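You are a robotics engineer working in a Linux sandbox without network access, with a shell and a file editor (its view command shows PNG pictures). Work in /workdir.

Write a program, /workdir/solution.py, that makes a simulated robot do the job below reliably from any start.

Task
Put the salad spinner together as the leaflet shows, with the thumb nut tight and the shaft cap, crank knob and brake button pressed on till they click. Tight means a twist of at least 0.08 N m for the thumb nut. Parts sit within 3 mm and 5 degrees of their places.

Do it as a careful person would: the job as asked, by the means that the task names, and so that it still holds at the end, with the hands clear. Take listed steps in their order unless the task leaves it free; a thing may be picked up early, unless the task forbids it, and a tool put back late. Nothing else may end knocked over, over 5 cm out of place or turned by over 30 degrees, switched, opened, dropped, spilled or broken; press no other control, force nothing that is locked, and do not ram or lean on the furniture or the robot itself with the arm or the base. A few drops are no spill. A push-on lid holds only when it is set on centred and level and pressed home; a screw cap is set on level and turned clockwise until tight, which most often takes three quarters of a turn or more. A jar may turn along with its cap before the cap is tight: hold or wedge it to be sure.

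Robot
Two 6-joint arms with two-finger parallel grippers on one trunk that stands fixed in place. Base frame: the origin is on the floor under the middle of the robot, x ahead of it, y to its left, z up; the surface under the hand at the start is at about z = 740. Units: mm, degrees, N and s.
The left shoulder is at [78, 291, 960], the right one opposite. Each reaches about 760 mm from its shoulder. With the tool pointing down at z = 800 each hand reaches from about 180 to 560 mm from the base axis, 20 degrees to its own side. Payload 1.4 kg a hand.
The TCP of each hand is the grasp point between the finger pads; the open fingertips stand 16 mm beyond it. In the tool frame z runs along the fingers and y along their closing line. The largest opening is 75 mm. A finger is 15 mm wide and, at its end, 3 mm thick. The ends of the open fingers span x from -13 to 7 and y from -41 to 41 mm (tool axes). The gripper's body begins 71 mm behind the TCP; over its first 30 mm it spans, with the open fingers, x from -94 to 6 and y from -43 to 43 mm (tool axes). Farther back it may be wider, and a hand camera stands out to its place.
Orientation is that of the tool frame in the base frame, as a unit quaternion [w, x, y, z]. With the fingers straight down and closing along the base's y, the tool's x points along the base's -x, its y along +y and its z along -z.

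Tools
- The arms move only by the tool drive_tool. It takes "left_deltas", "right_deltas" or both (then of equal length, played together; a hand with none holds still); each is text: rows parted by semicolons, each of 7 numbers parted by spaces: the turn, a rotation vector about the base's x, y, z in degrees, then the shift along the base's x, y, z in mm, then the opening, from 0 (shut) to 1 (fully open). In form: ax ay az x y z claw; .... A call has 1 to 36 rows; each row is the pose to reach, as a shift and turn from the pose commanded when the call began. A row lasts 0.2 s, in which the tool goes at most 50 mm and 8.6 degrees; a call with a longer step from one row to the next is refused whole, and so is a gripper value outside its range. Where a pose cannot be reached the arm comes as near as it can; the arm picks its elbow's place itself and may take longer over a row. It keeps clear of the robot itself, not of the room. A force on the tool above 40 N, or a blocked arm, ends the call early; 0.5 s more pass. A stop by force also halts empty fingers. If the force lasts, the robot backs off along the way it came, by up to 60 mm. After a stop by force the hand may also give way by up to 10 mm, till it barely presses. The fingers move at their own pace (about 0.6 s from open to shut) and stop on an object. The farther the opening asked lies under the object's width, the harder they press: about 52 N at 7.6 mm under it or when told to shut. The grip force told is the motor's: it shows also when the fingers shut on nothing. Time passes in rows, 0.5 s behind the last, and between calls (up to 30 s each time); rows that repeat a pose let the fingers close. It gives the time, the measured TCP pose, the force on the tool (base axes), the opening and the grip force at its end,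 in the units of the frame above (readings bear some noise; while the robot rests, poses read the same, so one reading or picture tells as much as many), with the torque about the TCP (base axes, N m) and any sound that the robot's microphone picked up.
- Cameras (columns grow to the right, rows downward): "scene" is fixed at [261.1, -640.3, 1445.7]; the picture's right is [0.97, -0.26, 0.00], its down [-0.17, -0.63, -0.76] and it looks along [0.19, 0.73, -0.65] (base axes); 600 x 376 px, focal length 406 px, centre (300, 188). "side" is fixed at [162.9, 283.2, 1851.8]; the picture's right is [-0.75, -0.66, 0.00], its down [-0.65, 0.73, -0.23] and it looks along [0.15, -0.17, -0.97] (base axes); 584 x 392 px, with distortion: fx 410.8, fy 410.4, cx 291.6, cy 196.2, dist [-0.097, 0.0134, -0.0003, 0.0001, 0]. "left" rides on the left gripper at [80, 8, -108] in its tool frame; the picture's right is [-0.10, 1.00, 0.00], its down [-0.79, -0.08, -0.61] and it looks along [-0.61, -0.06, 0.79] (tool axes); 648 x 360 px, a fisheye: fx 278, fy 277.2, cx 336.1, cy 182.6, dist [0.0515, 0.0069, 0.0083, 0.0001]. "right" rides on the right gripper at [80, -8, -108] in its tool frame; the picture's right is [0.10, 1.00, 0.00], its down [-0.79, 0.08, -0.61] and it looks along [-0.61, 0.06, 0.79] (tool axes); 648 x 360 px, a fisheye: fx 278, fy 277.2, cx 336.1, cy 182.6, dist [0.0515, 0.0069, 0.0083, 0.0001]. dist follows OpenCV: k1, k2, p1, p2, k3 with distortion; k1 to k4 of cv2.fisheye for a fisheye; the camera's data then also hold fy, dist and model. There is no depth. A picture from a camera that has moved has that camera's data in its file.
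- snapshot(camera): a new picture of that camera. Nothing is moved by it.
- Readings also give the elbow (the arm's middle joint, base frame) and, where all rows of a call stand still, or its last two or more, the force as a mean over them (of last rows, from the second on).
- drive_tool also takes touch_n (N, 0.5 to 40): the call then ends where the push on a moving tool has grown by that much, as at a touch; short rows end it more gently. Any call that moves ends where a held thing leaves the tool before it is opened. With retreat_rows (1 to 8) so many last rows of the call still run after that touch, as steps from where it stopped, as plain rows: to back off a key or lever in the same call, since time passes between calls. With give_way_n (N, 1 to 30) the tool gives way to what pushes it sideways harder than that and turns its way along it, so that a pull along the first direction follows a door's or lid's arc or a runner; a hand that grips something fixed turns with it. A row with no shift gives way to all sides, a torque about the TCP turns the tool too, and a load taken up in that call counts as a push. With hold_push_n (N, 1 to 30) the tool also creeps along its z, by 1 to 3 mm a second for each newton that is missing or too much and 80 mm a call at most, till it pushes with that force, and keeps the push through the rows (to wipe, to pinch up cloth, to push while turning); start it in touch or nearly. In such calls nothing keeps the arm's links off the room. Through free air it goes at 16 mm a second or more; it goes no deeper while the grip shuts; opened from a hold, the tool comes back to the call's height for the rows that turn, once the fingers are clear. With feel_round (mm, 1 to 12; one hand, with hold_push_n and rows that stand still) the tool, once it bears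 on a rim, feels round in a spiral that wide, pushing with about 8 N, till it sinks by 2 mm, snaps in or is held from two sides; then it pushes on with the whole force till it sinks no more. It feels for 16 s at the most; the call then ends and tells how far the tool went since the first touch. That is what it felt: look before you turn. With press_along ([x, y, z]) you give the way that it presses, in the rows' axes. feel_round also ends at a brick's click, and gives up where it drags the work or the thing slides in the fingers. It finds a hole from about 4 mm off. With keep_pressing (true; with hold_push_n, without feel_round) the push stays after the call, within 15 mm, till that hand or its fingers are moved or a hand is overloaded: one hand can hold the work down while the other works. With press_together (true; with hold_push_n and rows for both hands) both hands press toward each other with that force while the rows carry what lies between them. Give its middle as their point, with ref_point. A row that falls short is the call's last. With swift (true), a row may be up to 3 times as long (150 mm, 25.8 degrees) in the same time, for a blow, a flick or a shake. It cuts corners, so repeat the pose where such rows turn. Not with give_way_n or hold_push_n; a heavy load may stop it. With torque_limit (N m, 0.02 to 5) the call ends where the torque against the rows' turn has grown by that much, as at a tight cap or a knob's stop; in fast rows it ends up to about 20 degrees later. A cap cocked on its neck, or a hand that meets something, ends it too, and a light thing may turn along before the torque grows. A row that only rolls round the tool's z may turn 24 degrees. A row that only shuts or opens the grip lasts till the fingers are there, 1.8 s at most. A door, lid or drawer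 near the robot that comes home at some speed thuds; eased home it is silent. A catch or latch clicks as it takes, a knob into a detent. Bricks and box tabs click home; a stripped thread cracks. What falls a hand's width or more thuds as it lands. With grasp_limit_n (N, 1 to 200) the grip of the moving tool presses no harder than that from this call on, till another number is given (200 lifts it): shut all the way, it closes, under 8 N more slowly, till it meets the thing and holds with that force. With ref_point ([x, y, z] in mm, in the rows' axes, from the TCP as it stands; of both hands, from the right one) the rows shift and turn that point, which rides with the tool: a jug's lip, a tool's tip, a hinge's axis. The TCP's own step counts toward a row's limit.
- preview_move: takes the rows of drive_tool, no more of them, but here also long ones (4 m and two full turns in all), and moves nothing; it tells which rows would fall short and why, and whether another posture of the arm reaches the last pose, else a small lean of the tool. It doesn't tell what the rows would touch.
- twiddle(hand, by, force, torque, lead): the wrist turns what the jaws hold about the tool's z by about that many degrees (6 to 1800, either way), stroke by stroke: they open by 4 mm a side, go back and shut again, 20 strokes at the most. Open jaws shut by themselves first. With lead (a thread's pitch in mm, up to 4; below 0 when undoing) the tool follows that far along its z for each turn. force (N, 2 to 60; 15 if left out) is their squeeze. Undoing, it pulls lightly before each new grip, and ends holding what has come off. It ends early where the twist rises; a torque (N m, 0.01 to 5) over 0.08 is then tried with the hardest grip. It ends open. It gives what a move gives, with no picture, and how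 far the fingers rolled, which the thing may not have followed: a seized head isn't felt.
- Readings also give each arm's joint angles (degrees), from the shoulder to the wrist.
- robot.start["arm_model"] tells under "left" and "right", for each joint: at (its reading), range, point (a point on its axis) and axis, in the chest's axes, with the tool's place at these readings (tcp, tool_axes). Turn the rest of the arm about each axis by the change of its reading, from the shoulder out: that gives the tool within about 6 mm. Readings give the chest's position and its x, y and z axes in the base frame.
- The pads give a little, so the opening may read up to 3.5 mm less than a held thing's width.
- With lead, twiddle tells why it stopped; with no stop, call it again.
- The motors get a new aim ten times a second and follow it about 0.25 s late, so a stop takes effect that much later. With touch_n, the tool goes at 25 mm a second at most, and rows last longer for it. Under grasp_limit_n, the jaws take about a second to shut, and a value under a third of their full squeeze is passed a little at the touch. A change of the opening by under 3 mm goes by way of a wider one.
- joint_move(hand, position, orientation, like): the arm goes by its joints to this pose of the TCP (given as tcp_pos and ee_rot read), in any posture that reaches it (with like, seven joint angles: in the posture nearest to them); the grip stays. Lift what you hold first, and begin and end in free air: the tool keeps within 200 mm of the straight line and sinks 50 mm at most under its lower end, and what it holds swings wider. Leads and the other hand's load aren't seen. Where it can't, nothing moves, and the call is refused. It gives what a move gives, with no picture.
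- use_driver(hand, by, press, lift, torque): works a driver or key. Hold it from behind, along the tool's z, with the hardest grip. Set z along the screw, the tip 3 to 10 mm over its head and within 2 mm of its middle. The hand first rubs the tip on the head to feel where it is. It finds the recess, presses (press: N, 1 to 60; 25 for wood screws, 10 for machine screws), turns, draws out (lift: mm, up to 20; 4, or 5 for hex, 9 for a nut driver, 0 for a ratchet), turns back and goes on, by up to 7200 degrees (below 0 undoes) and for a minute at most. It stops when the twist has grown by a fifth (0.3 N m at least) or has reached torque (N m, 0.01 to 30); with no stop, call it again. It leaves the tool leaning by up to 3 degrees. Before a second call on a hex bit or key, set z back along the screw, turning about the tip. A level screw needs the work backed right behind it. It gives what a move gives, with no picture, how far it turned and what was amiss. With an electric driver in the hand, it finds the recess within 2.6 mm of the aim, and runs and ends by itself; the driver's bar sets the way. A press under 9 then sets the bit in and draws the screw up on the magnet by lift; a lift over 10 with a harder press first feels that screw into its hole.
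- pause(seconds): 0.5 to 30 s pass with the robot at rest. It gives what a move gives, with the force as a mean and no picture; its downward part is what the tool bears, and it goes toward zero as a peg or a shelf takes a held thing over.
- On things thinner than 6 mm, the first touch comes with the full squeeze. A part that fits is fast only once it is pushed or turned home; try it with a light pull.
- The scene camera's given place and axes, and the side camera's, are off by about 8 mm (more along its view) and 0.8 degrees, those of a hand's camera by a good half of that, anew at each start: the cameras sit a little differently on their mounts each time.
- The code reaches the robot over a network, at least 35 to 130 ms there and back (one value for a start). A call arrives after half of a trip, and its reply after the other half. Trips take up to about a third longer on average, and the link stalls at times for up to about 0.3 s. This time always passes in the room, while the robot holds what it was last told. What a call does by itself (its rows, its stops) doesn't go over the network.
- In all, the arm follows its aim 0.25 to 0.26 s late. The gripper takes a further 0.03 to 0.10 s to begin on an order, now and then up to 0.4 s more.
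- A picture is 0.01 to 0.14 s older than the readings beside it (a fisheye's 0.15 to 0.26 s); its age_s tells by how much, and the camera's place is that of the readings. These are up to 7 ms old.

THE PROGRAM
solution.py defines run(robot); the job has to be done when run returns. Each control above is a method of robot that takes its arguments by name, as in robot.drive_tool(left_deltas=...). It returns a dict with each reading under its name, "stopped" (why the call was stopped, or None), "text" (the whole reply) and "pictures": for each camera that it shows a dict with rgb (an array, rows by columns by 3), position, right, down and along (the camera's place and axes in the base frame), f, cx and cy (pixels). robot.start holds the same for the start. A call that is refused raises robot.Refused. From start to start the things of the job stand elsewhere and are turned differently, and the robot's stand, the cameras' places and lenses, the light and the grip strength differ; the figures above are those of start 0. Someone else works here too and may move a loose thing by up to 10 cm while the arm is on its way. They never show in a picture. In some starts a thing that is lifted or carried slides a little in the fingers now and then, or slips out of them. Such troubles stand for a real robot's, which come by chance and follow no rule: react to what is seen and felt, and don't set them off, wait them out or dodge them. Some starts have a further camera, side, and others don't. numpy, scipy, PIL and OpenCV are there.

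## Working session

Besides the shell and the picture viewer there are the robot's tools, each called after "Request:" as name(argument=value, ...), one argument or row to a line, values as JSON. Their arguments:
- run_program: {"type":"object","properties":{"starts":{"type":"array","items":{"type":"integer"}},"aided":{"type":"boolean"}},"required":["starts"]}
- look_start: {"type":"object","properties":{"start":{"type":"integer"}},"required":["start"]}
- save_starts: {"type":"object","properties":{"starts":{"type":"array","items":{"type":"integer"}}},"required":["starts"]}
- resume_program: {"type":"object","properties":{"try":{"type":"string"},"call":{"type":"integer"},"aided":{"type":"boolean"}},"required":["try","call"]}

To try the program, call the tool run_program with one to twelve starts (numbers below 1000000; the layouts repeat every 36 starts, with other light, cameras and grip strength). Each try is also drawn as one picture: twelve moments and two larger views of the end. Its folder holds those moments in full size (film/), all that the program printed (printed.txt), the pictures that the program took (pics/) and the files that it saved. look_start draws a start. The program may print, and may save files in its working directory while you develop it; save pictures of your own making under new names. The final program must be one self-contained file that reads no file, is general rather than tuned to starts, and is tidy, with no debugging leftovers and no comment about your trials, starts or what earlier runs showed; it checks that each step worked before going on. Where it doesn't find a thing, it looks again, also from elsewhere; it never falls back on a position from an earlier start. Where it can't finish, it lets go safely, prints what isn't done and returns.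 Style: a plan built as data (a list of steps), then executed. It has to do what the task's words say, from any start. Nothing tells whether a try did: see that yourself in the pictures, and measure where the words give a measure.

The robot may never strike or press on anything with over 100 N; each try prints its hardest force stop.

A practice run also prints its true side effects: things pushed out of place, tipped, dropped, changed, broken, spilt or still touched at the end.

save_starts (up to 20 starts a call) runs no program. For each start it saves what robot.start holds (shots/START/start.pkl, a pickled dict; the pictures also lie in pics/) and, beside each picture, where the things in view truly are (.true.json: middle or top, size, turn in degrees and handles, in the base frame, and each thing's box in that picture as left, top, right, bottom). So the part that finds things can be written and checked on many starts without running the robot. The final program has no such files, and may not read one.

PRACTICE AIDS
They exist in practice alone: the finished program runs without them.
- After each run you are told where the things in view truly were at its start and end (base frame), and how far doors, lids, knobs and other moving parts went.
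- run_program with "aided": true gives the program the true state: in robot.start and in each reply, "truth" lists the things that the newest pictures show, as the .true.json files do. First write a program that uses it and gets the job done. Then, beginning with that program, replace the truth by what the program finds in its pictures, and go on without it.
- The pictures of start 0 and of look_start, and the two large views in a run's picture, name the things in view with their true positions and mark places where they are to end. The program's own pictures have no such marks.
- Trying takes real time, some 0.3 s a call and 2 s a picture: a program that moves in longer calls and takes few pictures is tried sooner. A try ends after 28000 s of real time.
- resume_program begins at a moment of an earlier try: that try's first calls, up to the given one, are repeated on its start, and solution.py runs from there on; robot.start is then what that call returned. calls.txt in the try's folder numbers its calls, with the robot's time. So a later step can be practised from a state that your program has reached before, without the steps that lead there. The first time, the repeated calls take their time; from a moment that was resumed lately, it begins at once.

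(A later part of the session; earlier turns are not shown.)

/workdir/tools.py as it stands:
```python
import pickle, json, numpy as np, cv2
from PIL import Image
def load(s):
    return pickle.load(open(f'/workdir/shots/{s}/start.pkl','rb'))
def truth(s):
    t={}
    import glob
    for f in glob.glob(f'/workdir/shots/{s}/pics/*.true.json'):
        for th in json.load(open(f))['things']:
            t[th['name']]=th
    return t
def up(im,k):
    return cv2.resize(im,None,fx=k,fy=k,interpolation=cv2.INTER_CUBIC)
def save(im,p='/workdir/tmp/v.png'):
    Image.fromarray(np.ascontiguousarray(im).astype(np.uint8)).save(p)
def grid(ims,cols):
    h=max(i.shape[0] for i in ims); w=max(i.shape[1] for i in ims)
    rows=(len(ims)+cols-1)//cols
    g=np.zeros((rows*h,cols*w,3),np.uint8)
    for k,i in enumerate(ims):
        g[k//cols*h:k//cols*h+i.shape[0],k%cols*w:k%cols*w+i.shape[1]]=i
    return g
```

```bash
cd /workdir && grep -h -E "move lid|took lid|in hand lid|checked.* lid" runs/02[1-9]*/log.txt | cut -c1-220; head -30 tmp/reach.py; head -30 tmp/t_trunk.py
```

```text
[82 97s] move lid right last cost 4.97 site (-47.5, 0.0, 20) pick [ 22.  30. 127. -20.  98.  11.] pitch 42 goal [490. 163. 839.] [51. 57. 52. 26. 88. -1.] pitch 42 tilt 0 yaw -38
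[92 124s] took lid E[ 475.7 -203.9  810.8] y-83 t1.5 T[478, -201, 810] y-83 t1 w 15.50
[82 21s] move lid right last cost 4.94 site (-47.5, 0.0, 20) pick [ 22.  30. 127. -20.  98.  11.] pitch 42 goal [488. 162. 839.] [51. 56. 53. 26. 88. -1.] pitch 42 tilt 0 yaw -38
[92 51s] took lid E[ 475.4 -203.1  810.7] y-83 t1.7 T[478, -201, 809] y-83 t1 w 15.60
[98 79s]   in hand lid E[481.3 156.7 887.3] y-37 t2.3 T[484, 157, 888] y-38 t3 miss [-8.4 -6.3 26.7] | bowl E[488.8 162.5 799.7] y-0 t0.5 T[492, 162, 799] y-90 t0
[104 101s]   in hand lid E[490.4 161.2 901.2] y-37 t0.8 T[493, 162, 902] y-38 t1 miss [ 1.  -1.7 40.5] | bowl E[488.9 162.7 799.7] y-0 t0.5 T[492, 162, 799] y-90 t0
[112 134s] checked lid E[489.2 163.5 860.7] y-37 t0.5 T[492, 163, 860] y-38 t0
[24 106s] move lid right last cost 3.39 site (46.3, 0.0, 20) pick [-24.  22. 127.  16.  85.  -4.] pitch 16 goal [492.   6. 852.] [35. 46. 61. 57. 93. 18.] pitch 16 tilt 1 yaw -143
[33 134s] move lid right last cost 5.75 site (46.3, 0.0, 20) pick [-19.  19. 132.  12. 108.  55.] pitch 24 goal [492.   7. 852.] [ 37.  37.  79.  41. 111.  45.] pitch 30 tilt 1 yaw -113
[42 156s] took lid E[ 401.5 -425.7  820.7] y-177 t7.5 T[402, -420, 819] y-176 t8 w 7.40
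[68 230s] move lid right last cost 5.01 site (-45.9, 0.0, 20) pick [ 19.  33. 114.   5. 102.  25.] pitch 31 goal [492.   7. 851.] [ 43.  52.  53.  49. 107.  36.] pitch 30 tilt 1 yaw -83
[76 251s] took lid E[ 468.1 -231.   812.5] y-95 t0.9 T[467, -225, 813] y-94 t1 w 15.50
[77 253s]   in hand lid E[ 468.1 -230.4  812.4] y-94 t1.2 T[467, -225, 813] y-94 t1 miss [ -24.8 -237.8  -60.2] | bowl E[491.8   7.3 798.8] y0 t0.7 T[492, 12, 799] y-90 t0
[80 257s] move lid right last cost 3.75 site (46.3, 0.0, 20) pick [  4.  39.  97.  27.  83. -26.] pitch 16 goal [497.  10. 839.] [ 35.  48.  61.  58. 101.  41.] pitch 16 tilt 0 yaw -128
[91 284s] took lid E[ 488.  -225.2  820.8] y-90 t0.7 T[484, -225, 820] y-90 t1 w 7.50
[97 304s]   in hand lid E[492.2   7.9 896.4] y-129 t1.3 T[488, 9, 896] y-127 t2 miss [-4.7 -2.2 35.9] | bowl E[496.7   9.6 799.8] y-0 t0.2 T[492, 12, 799] y-90 t0
[101 316s]   in hand lid E[498.3   7.  902.7] y-128 t0.5 T[492, 12, 902] y-127 t1 miss [ 1.3 -2.6 42.2] | bowl E[496.7   9.5 799.7] y-0 t0.2 T[492, 12, 799] y-90 t0
[103 320s]   in hand lid E[495.8  10.4 901.2] y-129 t0.4 T[492, 12, 900] y-128 t1 miss [-1.1  0.9 40.7] | bowl E[496.6   9.5 799.8] y-0 t0.2 T[492, 12, 799] y-90 t0
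[114 352s] checked bowl lid E[497.3   9.4 860.5] y-128 t0.2 T[493, 12, 860] y-127 t0
[328 1099s] checked lid wheel E[468.2 -26.6 862.8] y-7 t0.6 T[465, -24, 863] y-131 t0
[368 1244s] checked lid nut E[467.8 -26.5 885.4] y28 t0.5 T[464, -23, 886] y74 t0
import sys; sys.path.insert(0,'src')
from base0 import *
from tools import *
d=load(0); K=Kin(d['arm_model']['left'],np.array([0,0,960.]))
print(K.fk([0,0,90,90,90,0],True)[3].round(1), K.fk([0,0,90,90,90,0]))
for z in (760,870,930):
  for yaw in (0,30,60,90,110):
    out=[]
    for pitch in (-20,0,10,20,30,40,50):
        q=None; best=0;first=None
        for r in range(150,800,5):
            q1,e=K.ik(np.array([60+r,300,z]),toolR(yaw,pitch),q)
            if e<.5 and q1[2]>15: best=r;q=q1; first=first or r
            elif best: break
        out.append((first,best))
    print(z,yaw,out)
exec(open('/workdir/offl.py').read())
def G(a,q):
    pts,_,T=a.chain.links(q); c=carry(T,PALM.corners); g=np.maximum(c[:,0]-137,c[:,2]-960).reshape(-1,8).min(1)
    L=np.array([pts[2]*.25+pts[3]*.75,pts[3],pts[4]]); return g,np.maximum(L[:,0]-137,L[:,2]-960)-45
for run in sorted(glob.glob('runs/02[3-9]*')):
    if '024' in run: continue
    calls=pickle.load(open(run+'/calls.pkl','rb'))
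    r=Fake(); r.start=first(run); B=Builder(r); ok=[]
    for n,name,kw,rep in calls:
        if 'left_tcp_pos' in rep or 'right_tcp_pos' in rep:
            B.arms[0].readings.update(rep)
            for a in B.arms: ok.append(np.concatenate(G(a,a.joints)))
        for k,v in rep.items():
            if isinstance(v,str) and "robot's body" in v:
                side=k.split()[0]; a=B.arms[SIDES.index(side)]; q=a.joints
                print(run,n,side,q.round(),*G(a,q))
    print('   min over run',np.min(ok,0))
out=pickle.load(open('tmp/probe.pkl','rb'))
r=Fake(); r.start=first('/workdir/shots/start0'); B=Builder(r); l=B.arms[0]
rows=[(np.concatenate(G(l,q)),q,"robot's body" in t,re.findall('short by ([0-9.]+)',t),T[:3,3]) for T,q,oq,t in out[:330]]
for r in sorted(rows,key=lambda r:r[0].min()):
    if -25<r[0].min()<14 or (r[2] and r[0].min()>0): print(r[2],r[3],r[0].round(),r[1].round(),r[4].round())
```

```bash
cd /workdir && wc -l src/*.py && cat mk.sh ed.py
```

```text
    78 src/base0.py
    11 src/cal0.py
   143 src/dev.py
    31 src/e1.py
    20 src/e10.py
    21 src/e11.py
    25 src/e12.py
    22 src/e13.py
    40 src/e14.py
    34 src/e2.py
    30 src/e3.py
    79 src/e4.py
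    19 src/e5.py
    21 src/e6.py
    14 src/e7.py
    16 src/e8.py
    24 src/e9.py
   185 src/p1_geom.py
   202 src/p2_shapes.py
   307 src/p3_vision.py
   336 src/p4_world.py
   168 src/p5_arms.py
   299 src/p6_plan.py
   627 src/p7_task.py
    33 src/vis0.py
  2785 total
#!/bin/bash
# ./mk.sh final | ./mk.sh "python lines"
cd /workdir
if [ "$1" = final ]; then cat src/p*.py > solution.py; else cat src/p*.py src/dev.py > solution.py; echo "$1" >> solution.py; fi
python3 -m py_compile solution.py && wc -l solution.py
def sub(f,a,b):
    f='/workdir/src/'+f; import glob; f=glob.glob(f+'*')[0]
    s=open(f).read(); assert s.count(a)==1,(f,s.count(a),a); open(f,'w').write(s.replace(a,b))
def span(f,a,b,new):
    f='/workdir/src/'+f; import glob; f=glob.glob(f+'*')[0]
    s=open(f).read(); assert s.count(a)==1,(f,s.count(a),a); i=s.index(a); j=s.index(b,i+len(a)) if b else len(s); open(f,'w').write(s[:i]+new+s[j:])
```

```bash
cd /workdir && cat src/p4_world.py
```

```text
# ---------------------------------------------------------------- finding things

SIDES = ('left', 'right')
STRAY, STRAY_RANGE = np.array([.14, .09, .09, .1, .1, .1]), 25.
COLOUR = {'bowl': 'tinted', 'basket': 'green', 'disc': 'yellow', 'lid': 'white', 'wheel': 'red', 'gear': 'red',
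          'cap': 'green', 'nut': 'black', 'knob': 'white', 'button': 'orange'}
LARGE = ('lid', 'disc', 'basket', 'bowl')
SMALL = ('wheel', 'gear', 'cap', 'nut', 'knob', 'button')
TOOTHED, TUMBLING = ('wheel', 'gear'), SMALL[1:]
CELL = 3.
# For the search from above: the height of the part's mark, and (inner radius, outer radius, weight) of rings.
PATTERN = {
    'lid': (11, [(0, 88, 1), (102, 118, -1)]), 'disc': (10, [(0, 72, 1), (88, 104, -1)]),
    'basket': (45, [(0, 65, 1), (105, 125, -1)]), 'bowl': (1, [(57, 74, 1), (25, 48, -.6), (88, 100, -.4)]),
    'wheel': (10, [(0, 27, 1), (43, 52, -1)]), 'gear': (8, [(0, 11, 1), (22, 30, -1)]),
    'cap': (9, [(0, 8, 1), (19, 26, -1)]), 'nut': (9, [(0, 10, 1), (20, 27, -1)]),
    'knob': (31, [(0, 7, 1), (15, 22, -1)]), 'button': (8, [(0, 10, 1), (21, 28, -1)])}


def window(inner, outer):
    half = int(outer / CELL) + 1
    distance = CELL * np.hypot(*np.ogrid[-half:half + 1, -half:half + 1])
    inside = ((distance >= inner) & (distance <= outer)).astype(np.float32)
    return inside / inside.sum()


def phases(name):
    """Guesses for a toothed part: turned by a third of a tooth either way."""
    return [(name, np.eye(6)[5] * SHAPES[name].period / way) for way in (3, -3) if name in TOOTHED]


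class World:
    """Where the parts are and how the arms' readings err."""

    def __init__(self):
        self.belief, self.bodies, self.stances = Belief(), {}, {}
        self.count, self.gains = 0, {side: np.ones(3) for side in SIDES}
        for side in SIDES:
            self.belief.reset((side, 'mount'), [3, 3, 5.5, .35, .35, .35])
            self.belief.reset((side, 'zero'), np.full(6, 1.8))
            self.belief.reset((side, 'base'), np.full(3, 6.))
            self.belief.reset((side, 'sag'), [0, .03, .04, .3, .35, .3], [0, .055, .02, .5, .7, .5])

    def note(self, stances):
        """Takes note of the arms' postures for a picture."""
        for side, stance in stances.items():
            earlier = self.stances.get(side)
            way = 1e3 if earlier is None else norm(stance.joints - earlier.joints)
            if way < .15:
                stance.stray = earlier.stray
            else:
                self.count += 1
                stance.stray = 'stray', self.count
                if earlier is None:
                    self.belief.reset(stance.stray, STRAY)
                else:
                    self.belief.follow(stance.stray, earlier.stray, .93 * math.exp(-way / STRAY_RANGE), STRAY)
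            self.stances[side] = stance
        return dict(self.stances)

    def accept(self, fit):
        self.belief = fit.belief
        for name, body in self.bodies.items():
            body.rest = body.rest @ nudge(self.belief[name])
            self.belief.mean[self.belief.at[name]] = 0
        current = [stance.stray for stance in self.stances.values()]
        for key in [k for k in self.belief.at if k[0] == 'stray' and k[1] < self.count - 4 and k not in current]:
            self.belief.drop(key)

    def put(self, name, rest, spread, carrier=None):
        self.bodies[name] = Body(carrier, rest)
        self.belief.reset(name, spread)

    def frame(self, name):
        """The pose of a thing that is not held."""
        body = self.bodies[name]
        return body.rest if body.carrier is None else self.frame(body.carrier) @ body.rest

    def middle(self, name):
        return carry(self.frame(name), Z * SHAPES[name].height / 2)

    def root(self, name):
        carrier = self.bodies[name].carrier
        return self.root(carrier) if carrier in self.bodies else carrier or name

    def group(self, root):
        return [name for name in self.bodies if self.root(name) == root]

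    def sight(self, picture, belief=None):
        return Sight(picture, self.bodies, belief or self.belief)

    def fit(self, pictures, names, reaches=(6, 4, 2.5, 1.5, 1.5), guesses=(), start=None):
        """The best fit from a start, or from a guess: a thing and a change of its pose."""
        names, fits = [name for name in names if name != 'bowl' or self.group(name) == [name]], []
        for name, change in [(None, 0), *guesses]:
            mean = (start or self.belief).mean.copy()
            mean[self.belief.at.get(name, [])] += change
            fits.append(fit_outlines(pictures, self.bodies, self.belief, names, reaches, mean))
        return max(fits, key=lambda fit: fit.share(*names))

    def overhead(self, pictures, colour, xs, ys, heights, but):
        """For each picture, a colour's map on a level surface, and where nothing known hides it."""
        cells = grid(xs, ys)
        points = np.c_[cells, heights(cells)]
        for picture in pictures:
            sight = self.sight(picture)
            coarse = grid(range(0, picture.rgb.shape[0], 4), range(0, picture.rgb.shape[1], 4))[:, ::-1]
            depths = sight.cast(coarse, but)[0].reshape(-(-picture.rgb.shape[0] // 4), -1)
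            depths = cv2.erode(np.minimum(depths, 5e3).astype(np.float32), np.ones((3, 3)))
            spots, away = sight.project(points), norm(points - sight.eye)
            seen = picture.contains(spots) & (pixels(depths, spots / 4) > away - 3)
            sharpness = np.clip((sight.eye[2] - points[:, 2]) / away * (400 / away) ** 2, 0, 2)
            like = pixels(likeness(colour, picture.rgb).astype(np.float32), spots)
            yield [a.reshape(len(xs), -1).astype(np.float32) for a in (like * seen, seen, sharpness)]

    def ground(self, places, lid_counts=False):
        """The height of the board, the table or the mounted lid at these places."""
        if 'board' not in self.bodies:
            return np.full(places.shape[:-1], BOARD_TOP)
        x, y = np.moveaxis(places[..., :2] - self.bodies['board'].rest[:2, 3], -1, 0)
        heights = np.where((x > BOARD_FRONT) & (abs(y) < BOARD_SIDE), BOARD_TOP, TABLE_TOP)
        if lid_counts and self.bodies['lid'].carrier == 'bowl':
            top = carry(self.frame('lid'), 11 * Z)
            return np.where(norm(places[..., :2] - top[:2]) < 90, top[2], heights)
        return heights

    def search(self, name, pictures, around=None, within=150.):
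        """The likeliest places of a part as (score, foot), best first."""
        lift, but = PATTERN[name][0], [name, 'board']
        if name in LARGE and name in self.bodies and self.root(name) == 'bowl':
            lift += self.frame(name)[2, 3] - BOARD_TOP
            but += self.group('bowl')
        low, high = np.array([150., -640]), np.array([780., 680])
        if 'board' in self.bodies:
            board = self.bodies['board'].rest[:2, 3]
            low, high = board + [TABLE_FRONT - 5, -600], board + [190, 600]
        if around is not None:
            low, high = np.maximum(low, around[:2] - within), np.minimum(high, around[:2] + within)
        border = PATTERN[name][1][-1][1]
        xs, ys = (np.arange(a - border, b + border, CELL) for a, b in zip(low, high))
        total, weights = 0, .3
        for like, seen, sharpness in self.overhead(pictures, COLOUR[name], xs, ys,
                                                   lambda cells: self.ground(cells, name in SMALL) + lift, but):
            score, covered = 0, 1
            for inner, outer, weight in PATTERN[name][1]:
                area = cv2.filter2D(seen, -1, window(inner, outer))
                score = score + weight * cv2.filter2D(like, -1, window(inner, outer)) / np.maximum(area, .02)
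                covered = covered * ramp(area, *((.3, .9) if weight > 0 else (0, .3)))
            total, weights = total + score * covered * sharpness, weights + covered * sharpness
        score, cells = (total / weights).ravel(), grid(xs, ys)
        score[((cells < low) | (cells > high)).any(1)] = 0
        found = []
        for _ in range(3):
            best = cells[score.argmax()]
            found.append((score.max(), np.r_[best, self.ground(best, name in SMALL)]))
            score[norm(cells - best) < border] = 0
        return found

    def amount(self, pictures, colour, points, but, belief=None):
        """The mean likeness at points (any shape, the last but one axis is averaged) where they are in view."""
        total, count = 0, 1e-6
        for picture in pictures:
            sight = self.sight(picture, belief)
            flat = points.reshape(-1, 3)
            spots = sight.project(flat)
            seen = picture.contains(spots) & (sight.cast(spots, but)[0] > norm(flat - sight.eye) - 3)
            like = likeness(colour, pixels(picture.rgb, spots))
            total = total + (like * seen).reshape(points.shape[:-1]).sum(-1)
            count = count + seen.reshape(points.shape[:-1]).sum(-1)
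        return total / count

    def find_handle(self, pictures, frame):
        """The lid's pose with the turn that its green handle shows."""
        yaws = np.arange(0, 360, 3)
        patch = grid((-6, 0, 6), range(-30, 31, 10), (26, 35)) + [*HANDLE, 0]
        options = frame @ pose(axes=about(Z, yaws))
        green = self.amount(pictures, 'green', carry(options, patch), ['lid'])
        return options[(green + np.roll(green, 3) + np.roll(green, -3)).argmax()]

    def find_pin(self, pictures, habit):
        """Turns the wheel by whole teeth to where its metal pin shows grey against the red plate.

        Habit speaks for the present turn. Returns the best turn's lead over the next best.
        """
        frame, turns = self.frame('wheel'), pose(axes=about(Z, np.arange(26) * 360 / 26))
        pin = carry(turns, np.concatenate([ring(1.8, 5, z) for z in range(14, 25, 2)]) + [*CRANK_PIN, 0])
        score = np.r_[habit, np.zeros(25)]
        for picture in pictures:
            sight = self.sight(picture)
            rays, spots = pin - carry(inverse(frame), sight.eye), sight.project(carry(frame, pin))
            depths = sight.cast(spots.reshape(-1, 2), ['wheel'])[0].reshape(26, -1)
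            seen = picture.contains(spots) & (depths > norm(rays) - 3)
            on_plate = seen & (norm((pin + rays * (11 - pin[..., 2:]) / rays[..., 2:])[..., :2]) < 28.5)
            if on_plate.any():
                grey = np.log(pixels(picture.rgb, spots) + 8) @ [-1, .5, .5]
                plate = np.where(on_plate, grey, np.median(grey[on_plate]))
                beside = (np.roll(plate, 2, 0) + np.roll(plate, -2, 0)) / 2
                hint = np.clip(grey - beside - .17, -.17, .35 * on_plate) * seen
                score += hint.sum(1) * min(1, 200 / norm(rays[0, 0])) ** 2
        self.turn_to('wheel', frame @ turns[score.argmax()])
        return np.diff(np.sort(score))[-1]

    def find_mount(self, picture):
        """A first guess of how the camera sits, from the outlines of the fingers."""
        sight, key = self.sight(picture), (picture.side, 'mount')
        steps = grid(np.arange(-9, 9.1, .75), np.arange(-9, 9.1, .75), np.arange(-15, 15.1, 1.5))
        dark, score = np.log(picture.rgb.max(-1) + 8), 0
        for way in FINGERS:
            points, _, normals, _ = sight.outline((picture.side, way))
            points = carry(sight.to_camera @ sight.frame((picture.side, way))[0], points)
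            spots = picture.project(points - steps[:, None])
            step = pixels(dark, spots + 1.5 * normals) - pixels(dark, spots - 1.5 * normals)
            score = score + np.clip(step, -.5, .5).sum(1)
        return key, steps, score

    def find_board(self, pictures):
        """The board's place from its edges and the table's, near the bowl that stands on it."""
        guess = self.bodies['bowl'].rest[:3, 3] * [1, 1, 0] + [-45, 0, BOARD_TOP]
        self.put('board', pose(guess), [3, 3, 0, 0, 0, .2])
        points, _, _, outward = SHAPES['board'].edges[SHAPES['board'].is_mark].transpose(1, 0, 2)
        steps = np.arange(-120, 120, 1.5)
        for axis in (X, Y):
            edge, score = abs(outward @ axis) > .5, 0
            for picture in pictures:
                sight = self.sight(picture)
                trial = points[edge] + guess + steps[:, None, None] * axis
                spots = [sight.project(trial + way * outward[edge]) for way in (-2, 2)]
                inside, outside = (np.log(pixels(picture.rgb, s)[..., 2] + 8) for s in spots)
                score = score + (np.clip(inside - outside, -.3, .3) * picture.contains(spots[0])).sum(1)
            guess = guess + axis * steps[(score * np.exp(-(steps / 150) ** 2)).argmax()]
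        self.put('board', pose(guess), [3, 3, 0, 0, 0, .2])

    def calibrate(self, pictures):
        """Finds the large parts in pictures from many postures, and with them the arms' errors."""
        fingers = list(product(SIDES, FINGERS))
        for side in SIDES:
            guesses = [self.find_mount(p) for p in pictures if p.side == side]
            key, steps, _ = guesses[0]
            self.belief.mean[self.belief.at[key][:3]] = steps[sum(score for _, _, score in guesses).argmax()]
        for name in LARGE:
            score, foot = self.search(name, pictures)[0]
            if score < .1:
                raise Trouble(f'the {name} is not to be seen')
            lean = 5 if name in ('lid', 'disc') else 0
            self.put(name, pose(foot), [15, 15, lean + .2, lean + .1, lean + .1, 8 * (name == 'lid')])
        self.bodies['lid'].rest = self.find_handle(pictures, self.bodies['lid'].rest)
        prior = self.belief
        self.belief = self.fit(pictures, fingers, (2.5, 1.5)).belief
        self.belief = self.fit(pictures, LARGE, (24, 20, 16, 12, 8, 6, 4, 3)).belief
        lid = self.sight(pictures[0]).frame('lid')[0]
        self.bodies['lid'].rest = self.find_handle(pictures, lid) @ inverse(nudge(self.belief['lid']))
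        self.find_board(pictures)
        prior.reset('board', self.belief.spread('board'))
        fit = fit_outlines(pictures, self.bodies, prior, fingers + ['board', *LARGE], (4, 3, 2, 1.5, 1.5),
                           self.belief.mean)
        if min(fit.share(name) for name in LARGE) < .25:
            raise Trouble('the pictures do not agree')
        self.accept(fit)
        self.balance(pictures)
        return fit

    def balance(self, pictures):
        """Takes each camera's colour cast out, by the colour of the board."""
        points = carry(self.bodies['board'].rest, grid(range(-150, 100, 20), range(-400, 400, 20), [0]))
        for side in SIDES:
            own, colours = [p for p in pictures if p.side == side], []
            for picture in own:
                sight = self.sight(picture)
                spots = sight.project(points)
                colours += list(pixels(picture.rgb, spots[picture.contains(spots) & (sight.cast(spots)[1] == 'wood')]))
            cast = np.log(np.array(colours) + 8) - WOOD
            gains = np.exp(-np.median(cast - cast[:, 1:2], axis=0))
            self.gains[side] *= gains
            for picture in own:
                picture.rgb *= gains

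    def rests(self, name, foot):
        """The ways in which a part may rest near a place, as (pose, spread, handicap)."""
        shape, around = SHAPES[name], ring(SHAPES[name].radius + 12, 16)
        levels = self.ground(foot + around) if foot[2] < 800 else foot[2:]
        options = [(pose(np.r_[foot[:2], level]), [8, 8, .3, .3, .3, shape.twist], 0) for level in set(levels)]

        def tipped(way, tilt, height, spread):
            axes = about(Z, way) @ about(Y, tilt) @ about(Z, -way * (name == 'lid'))
            options.append((pose(np.r_[foot[:2], height] - axes[:, 2] * shape.height / 2, axes), spread, .05))

        if len(set(levels)) > 1:
            downhill = 90 * round(heading(around[levels == TABLE_TOP].mean(0)) / 90)
            for tilt in (20, 45) if name in TUMBLING else (600 / shape.radius,):
                tipped(downhill, tilt, 748 + shape.height / 2, [8, 8, 4, 8, 8, shape.twist])
        for way, level in product(range(0, 180, 30) if name in TUMBLING else (), set(levels)):
            tipped(way, 90, level + shape.radius, [1, 8, 8, 12, 2, 2 * shape.twist])
        return options

    def choose(self, name, pictures, options, carrier=None, reach=10, along=()):
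        """Sets a part to the option that fits best. Returns that fit, and its lead over other tilts."""
        names, trials = {name, *along}, []
        for rest, spread, handicap in options:
            self.put(name, rest, spread, carrier)
            fit = self.fit(pictures, names, [r for r in (24, 20, 16, 13, 10, 8, 6, 4) if r <= reach])
            fit = self.fit(pictures, names, (2.5, 2, 1.5), phases(name), fit.belief)
            axis = (rest @ nudge(fit.belief[name]))[:3, 2]
            trials.append((fit.share(*names) - handicap, axis, rest, spread, fit))
        score, axis, rest, spread, fit = max(trials, key=lambda trial: trial[0])
        self.put(name, rest, spread, carrier)
        return (self.fit(pictures, names, (2.5, 2, 1.5, 1.5), phases(name), fit.belief),
                score - max((trial[0] for trial in trials if abs(trial[1] @ axis) < .92), default=0))

    def upside_down(self, name, pictures):
        """Whether the hole, which is in the foot alone, shows at the end that is taken for the top."""
        shape, evidence = SHAPES[name], 0
        for picture, (height, way) in product(pictures, ((0, -1), (shape.height, 1))):
            sight = self.sight(picture)
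            frame = sight.frame(name)[0]
            points = carry(frame, np.r_[ring(1.4, 12, height), ring(.68 * shape.radius, 12, height)])
            spots, towards = sight.project(points), sight.eye - points[0]
            seen = picture.contains(spots) & (sight.cast(spots, [name])[0] > norm(towards) - 8)
            if seen[:12].all() and seen[12:].sum() > 5:
                level = np.log(pixels(picture.rgb, spots).max(-1) + 4)
                darker = np.median(level[12:][seen[12:]]) - np.median(level[:12])
                view = ramp(way * unit(towards) @ frame[:3, 2], .25, .6) * min(1, 200 / norm(towards)) ** 4
                evidence += way * view * (np.clip(darker, 0, .8) - .3)
        return evidence > 0

    def turn_to(self, name, frame):
        """Gives a part another pose of the same outline."""
        body, at = self.bodies[name], self.belief.at[name]
        change = inverse(self.frame(name)) @ frame
        body.rest, step = body.rest @ change, np.eye(len(self.belief.mean))
        step[np.ix_(at, at)] = np.linalg.solve(motions(change), motions(np.eye(4)))
        self.belief.cov = step @ self.belief.cov @ step.T

    def turn_over(self, name):
        self.turn_to(name, self.frame(name) @ pose(Z * SHAPES[name].height, about(X, 180)))
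```

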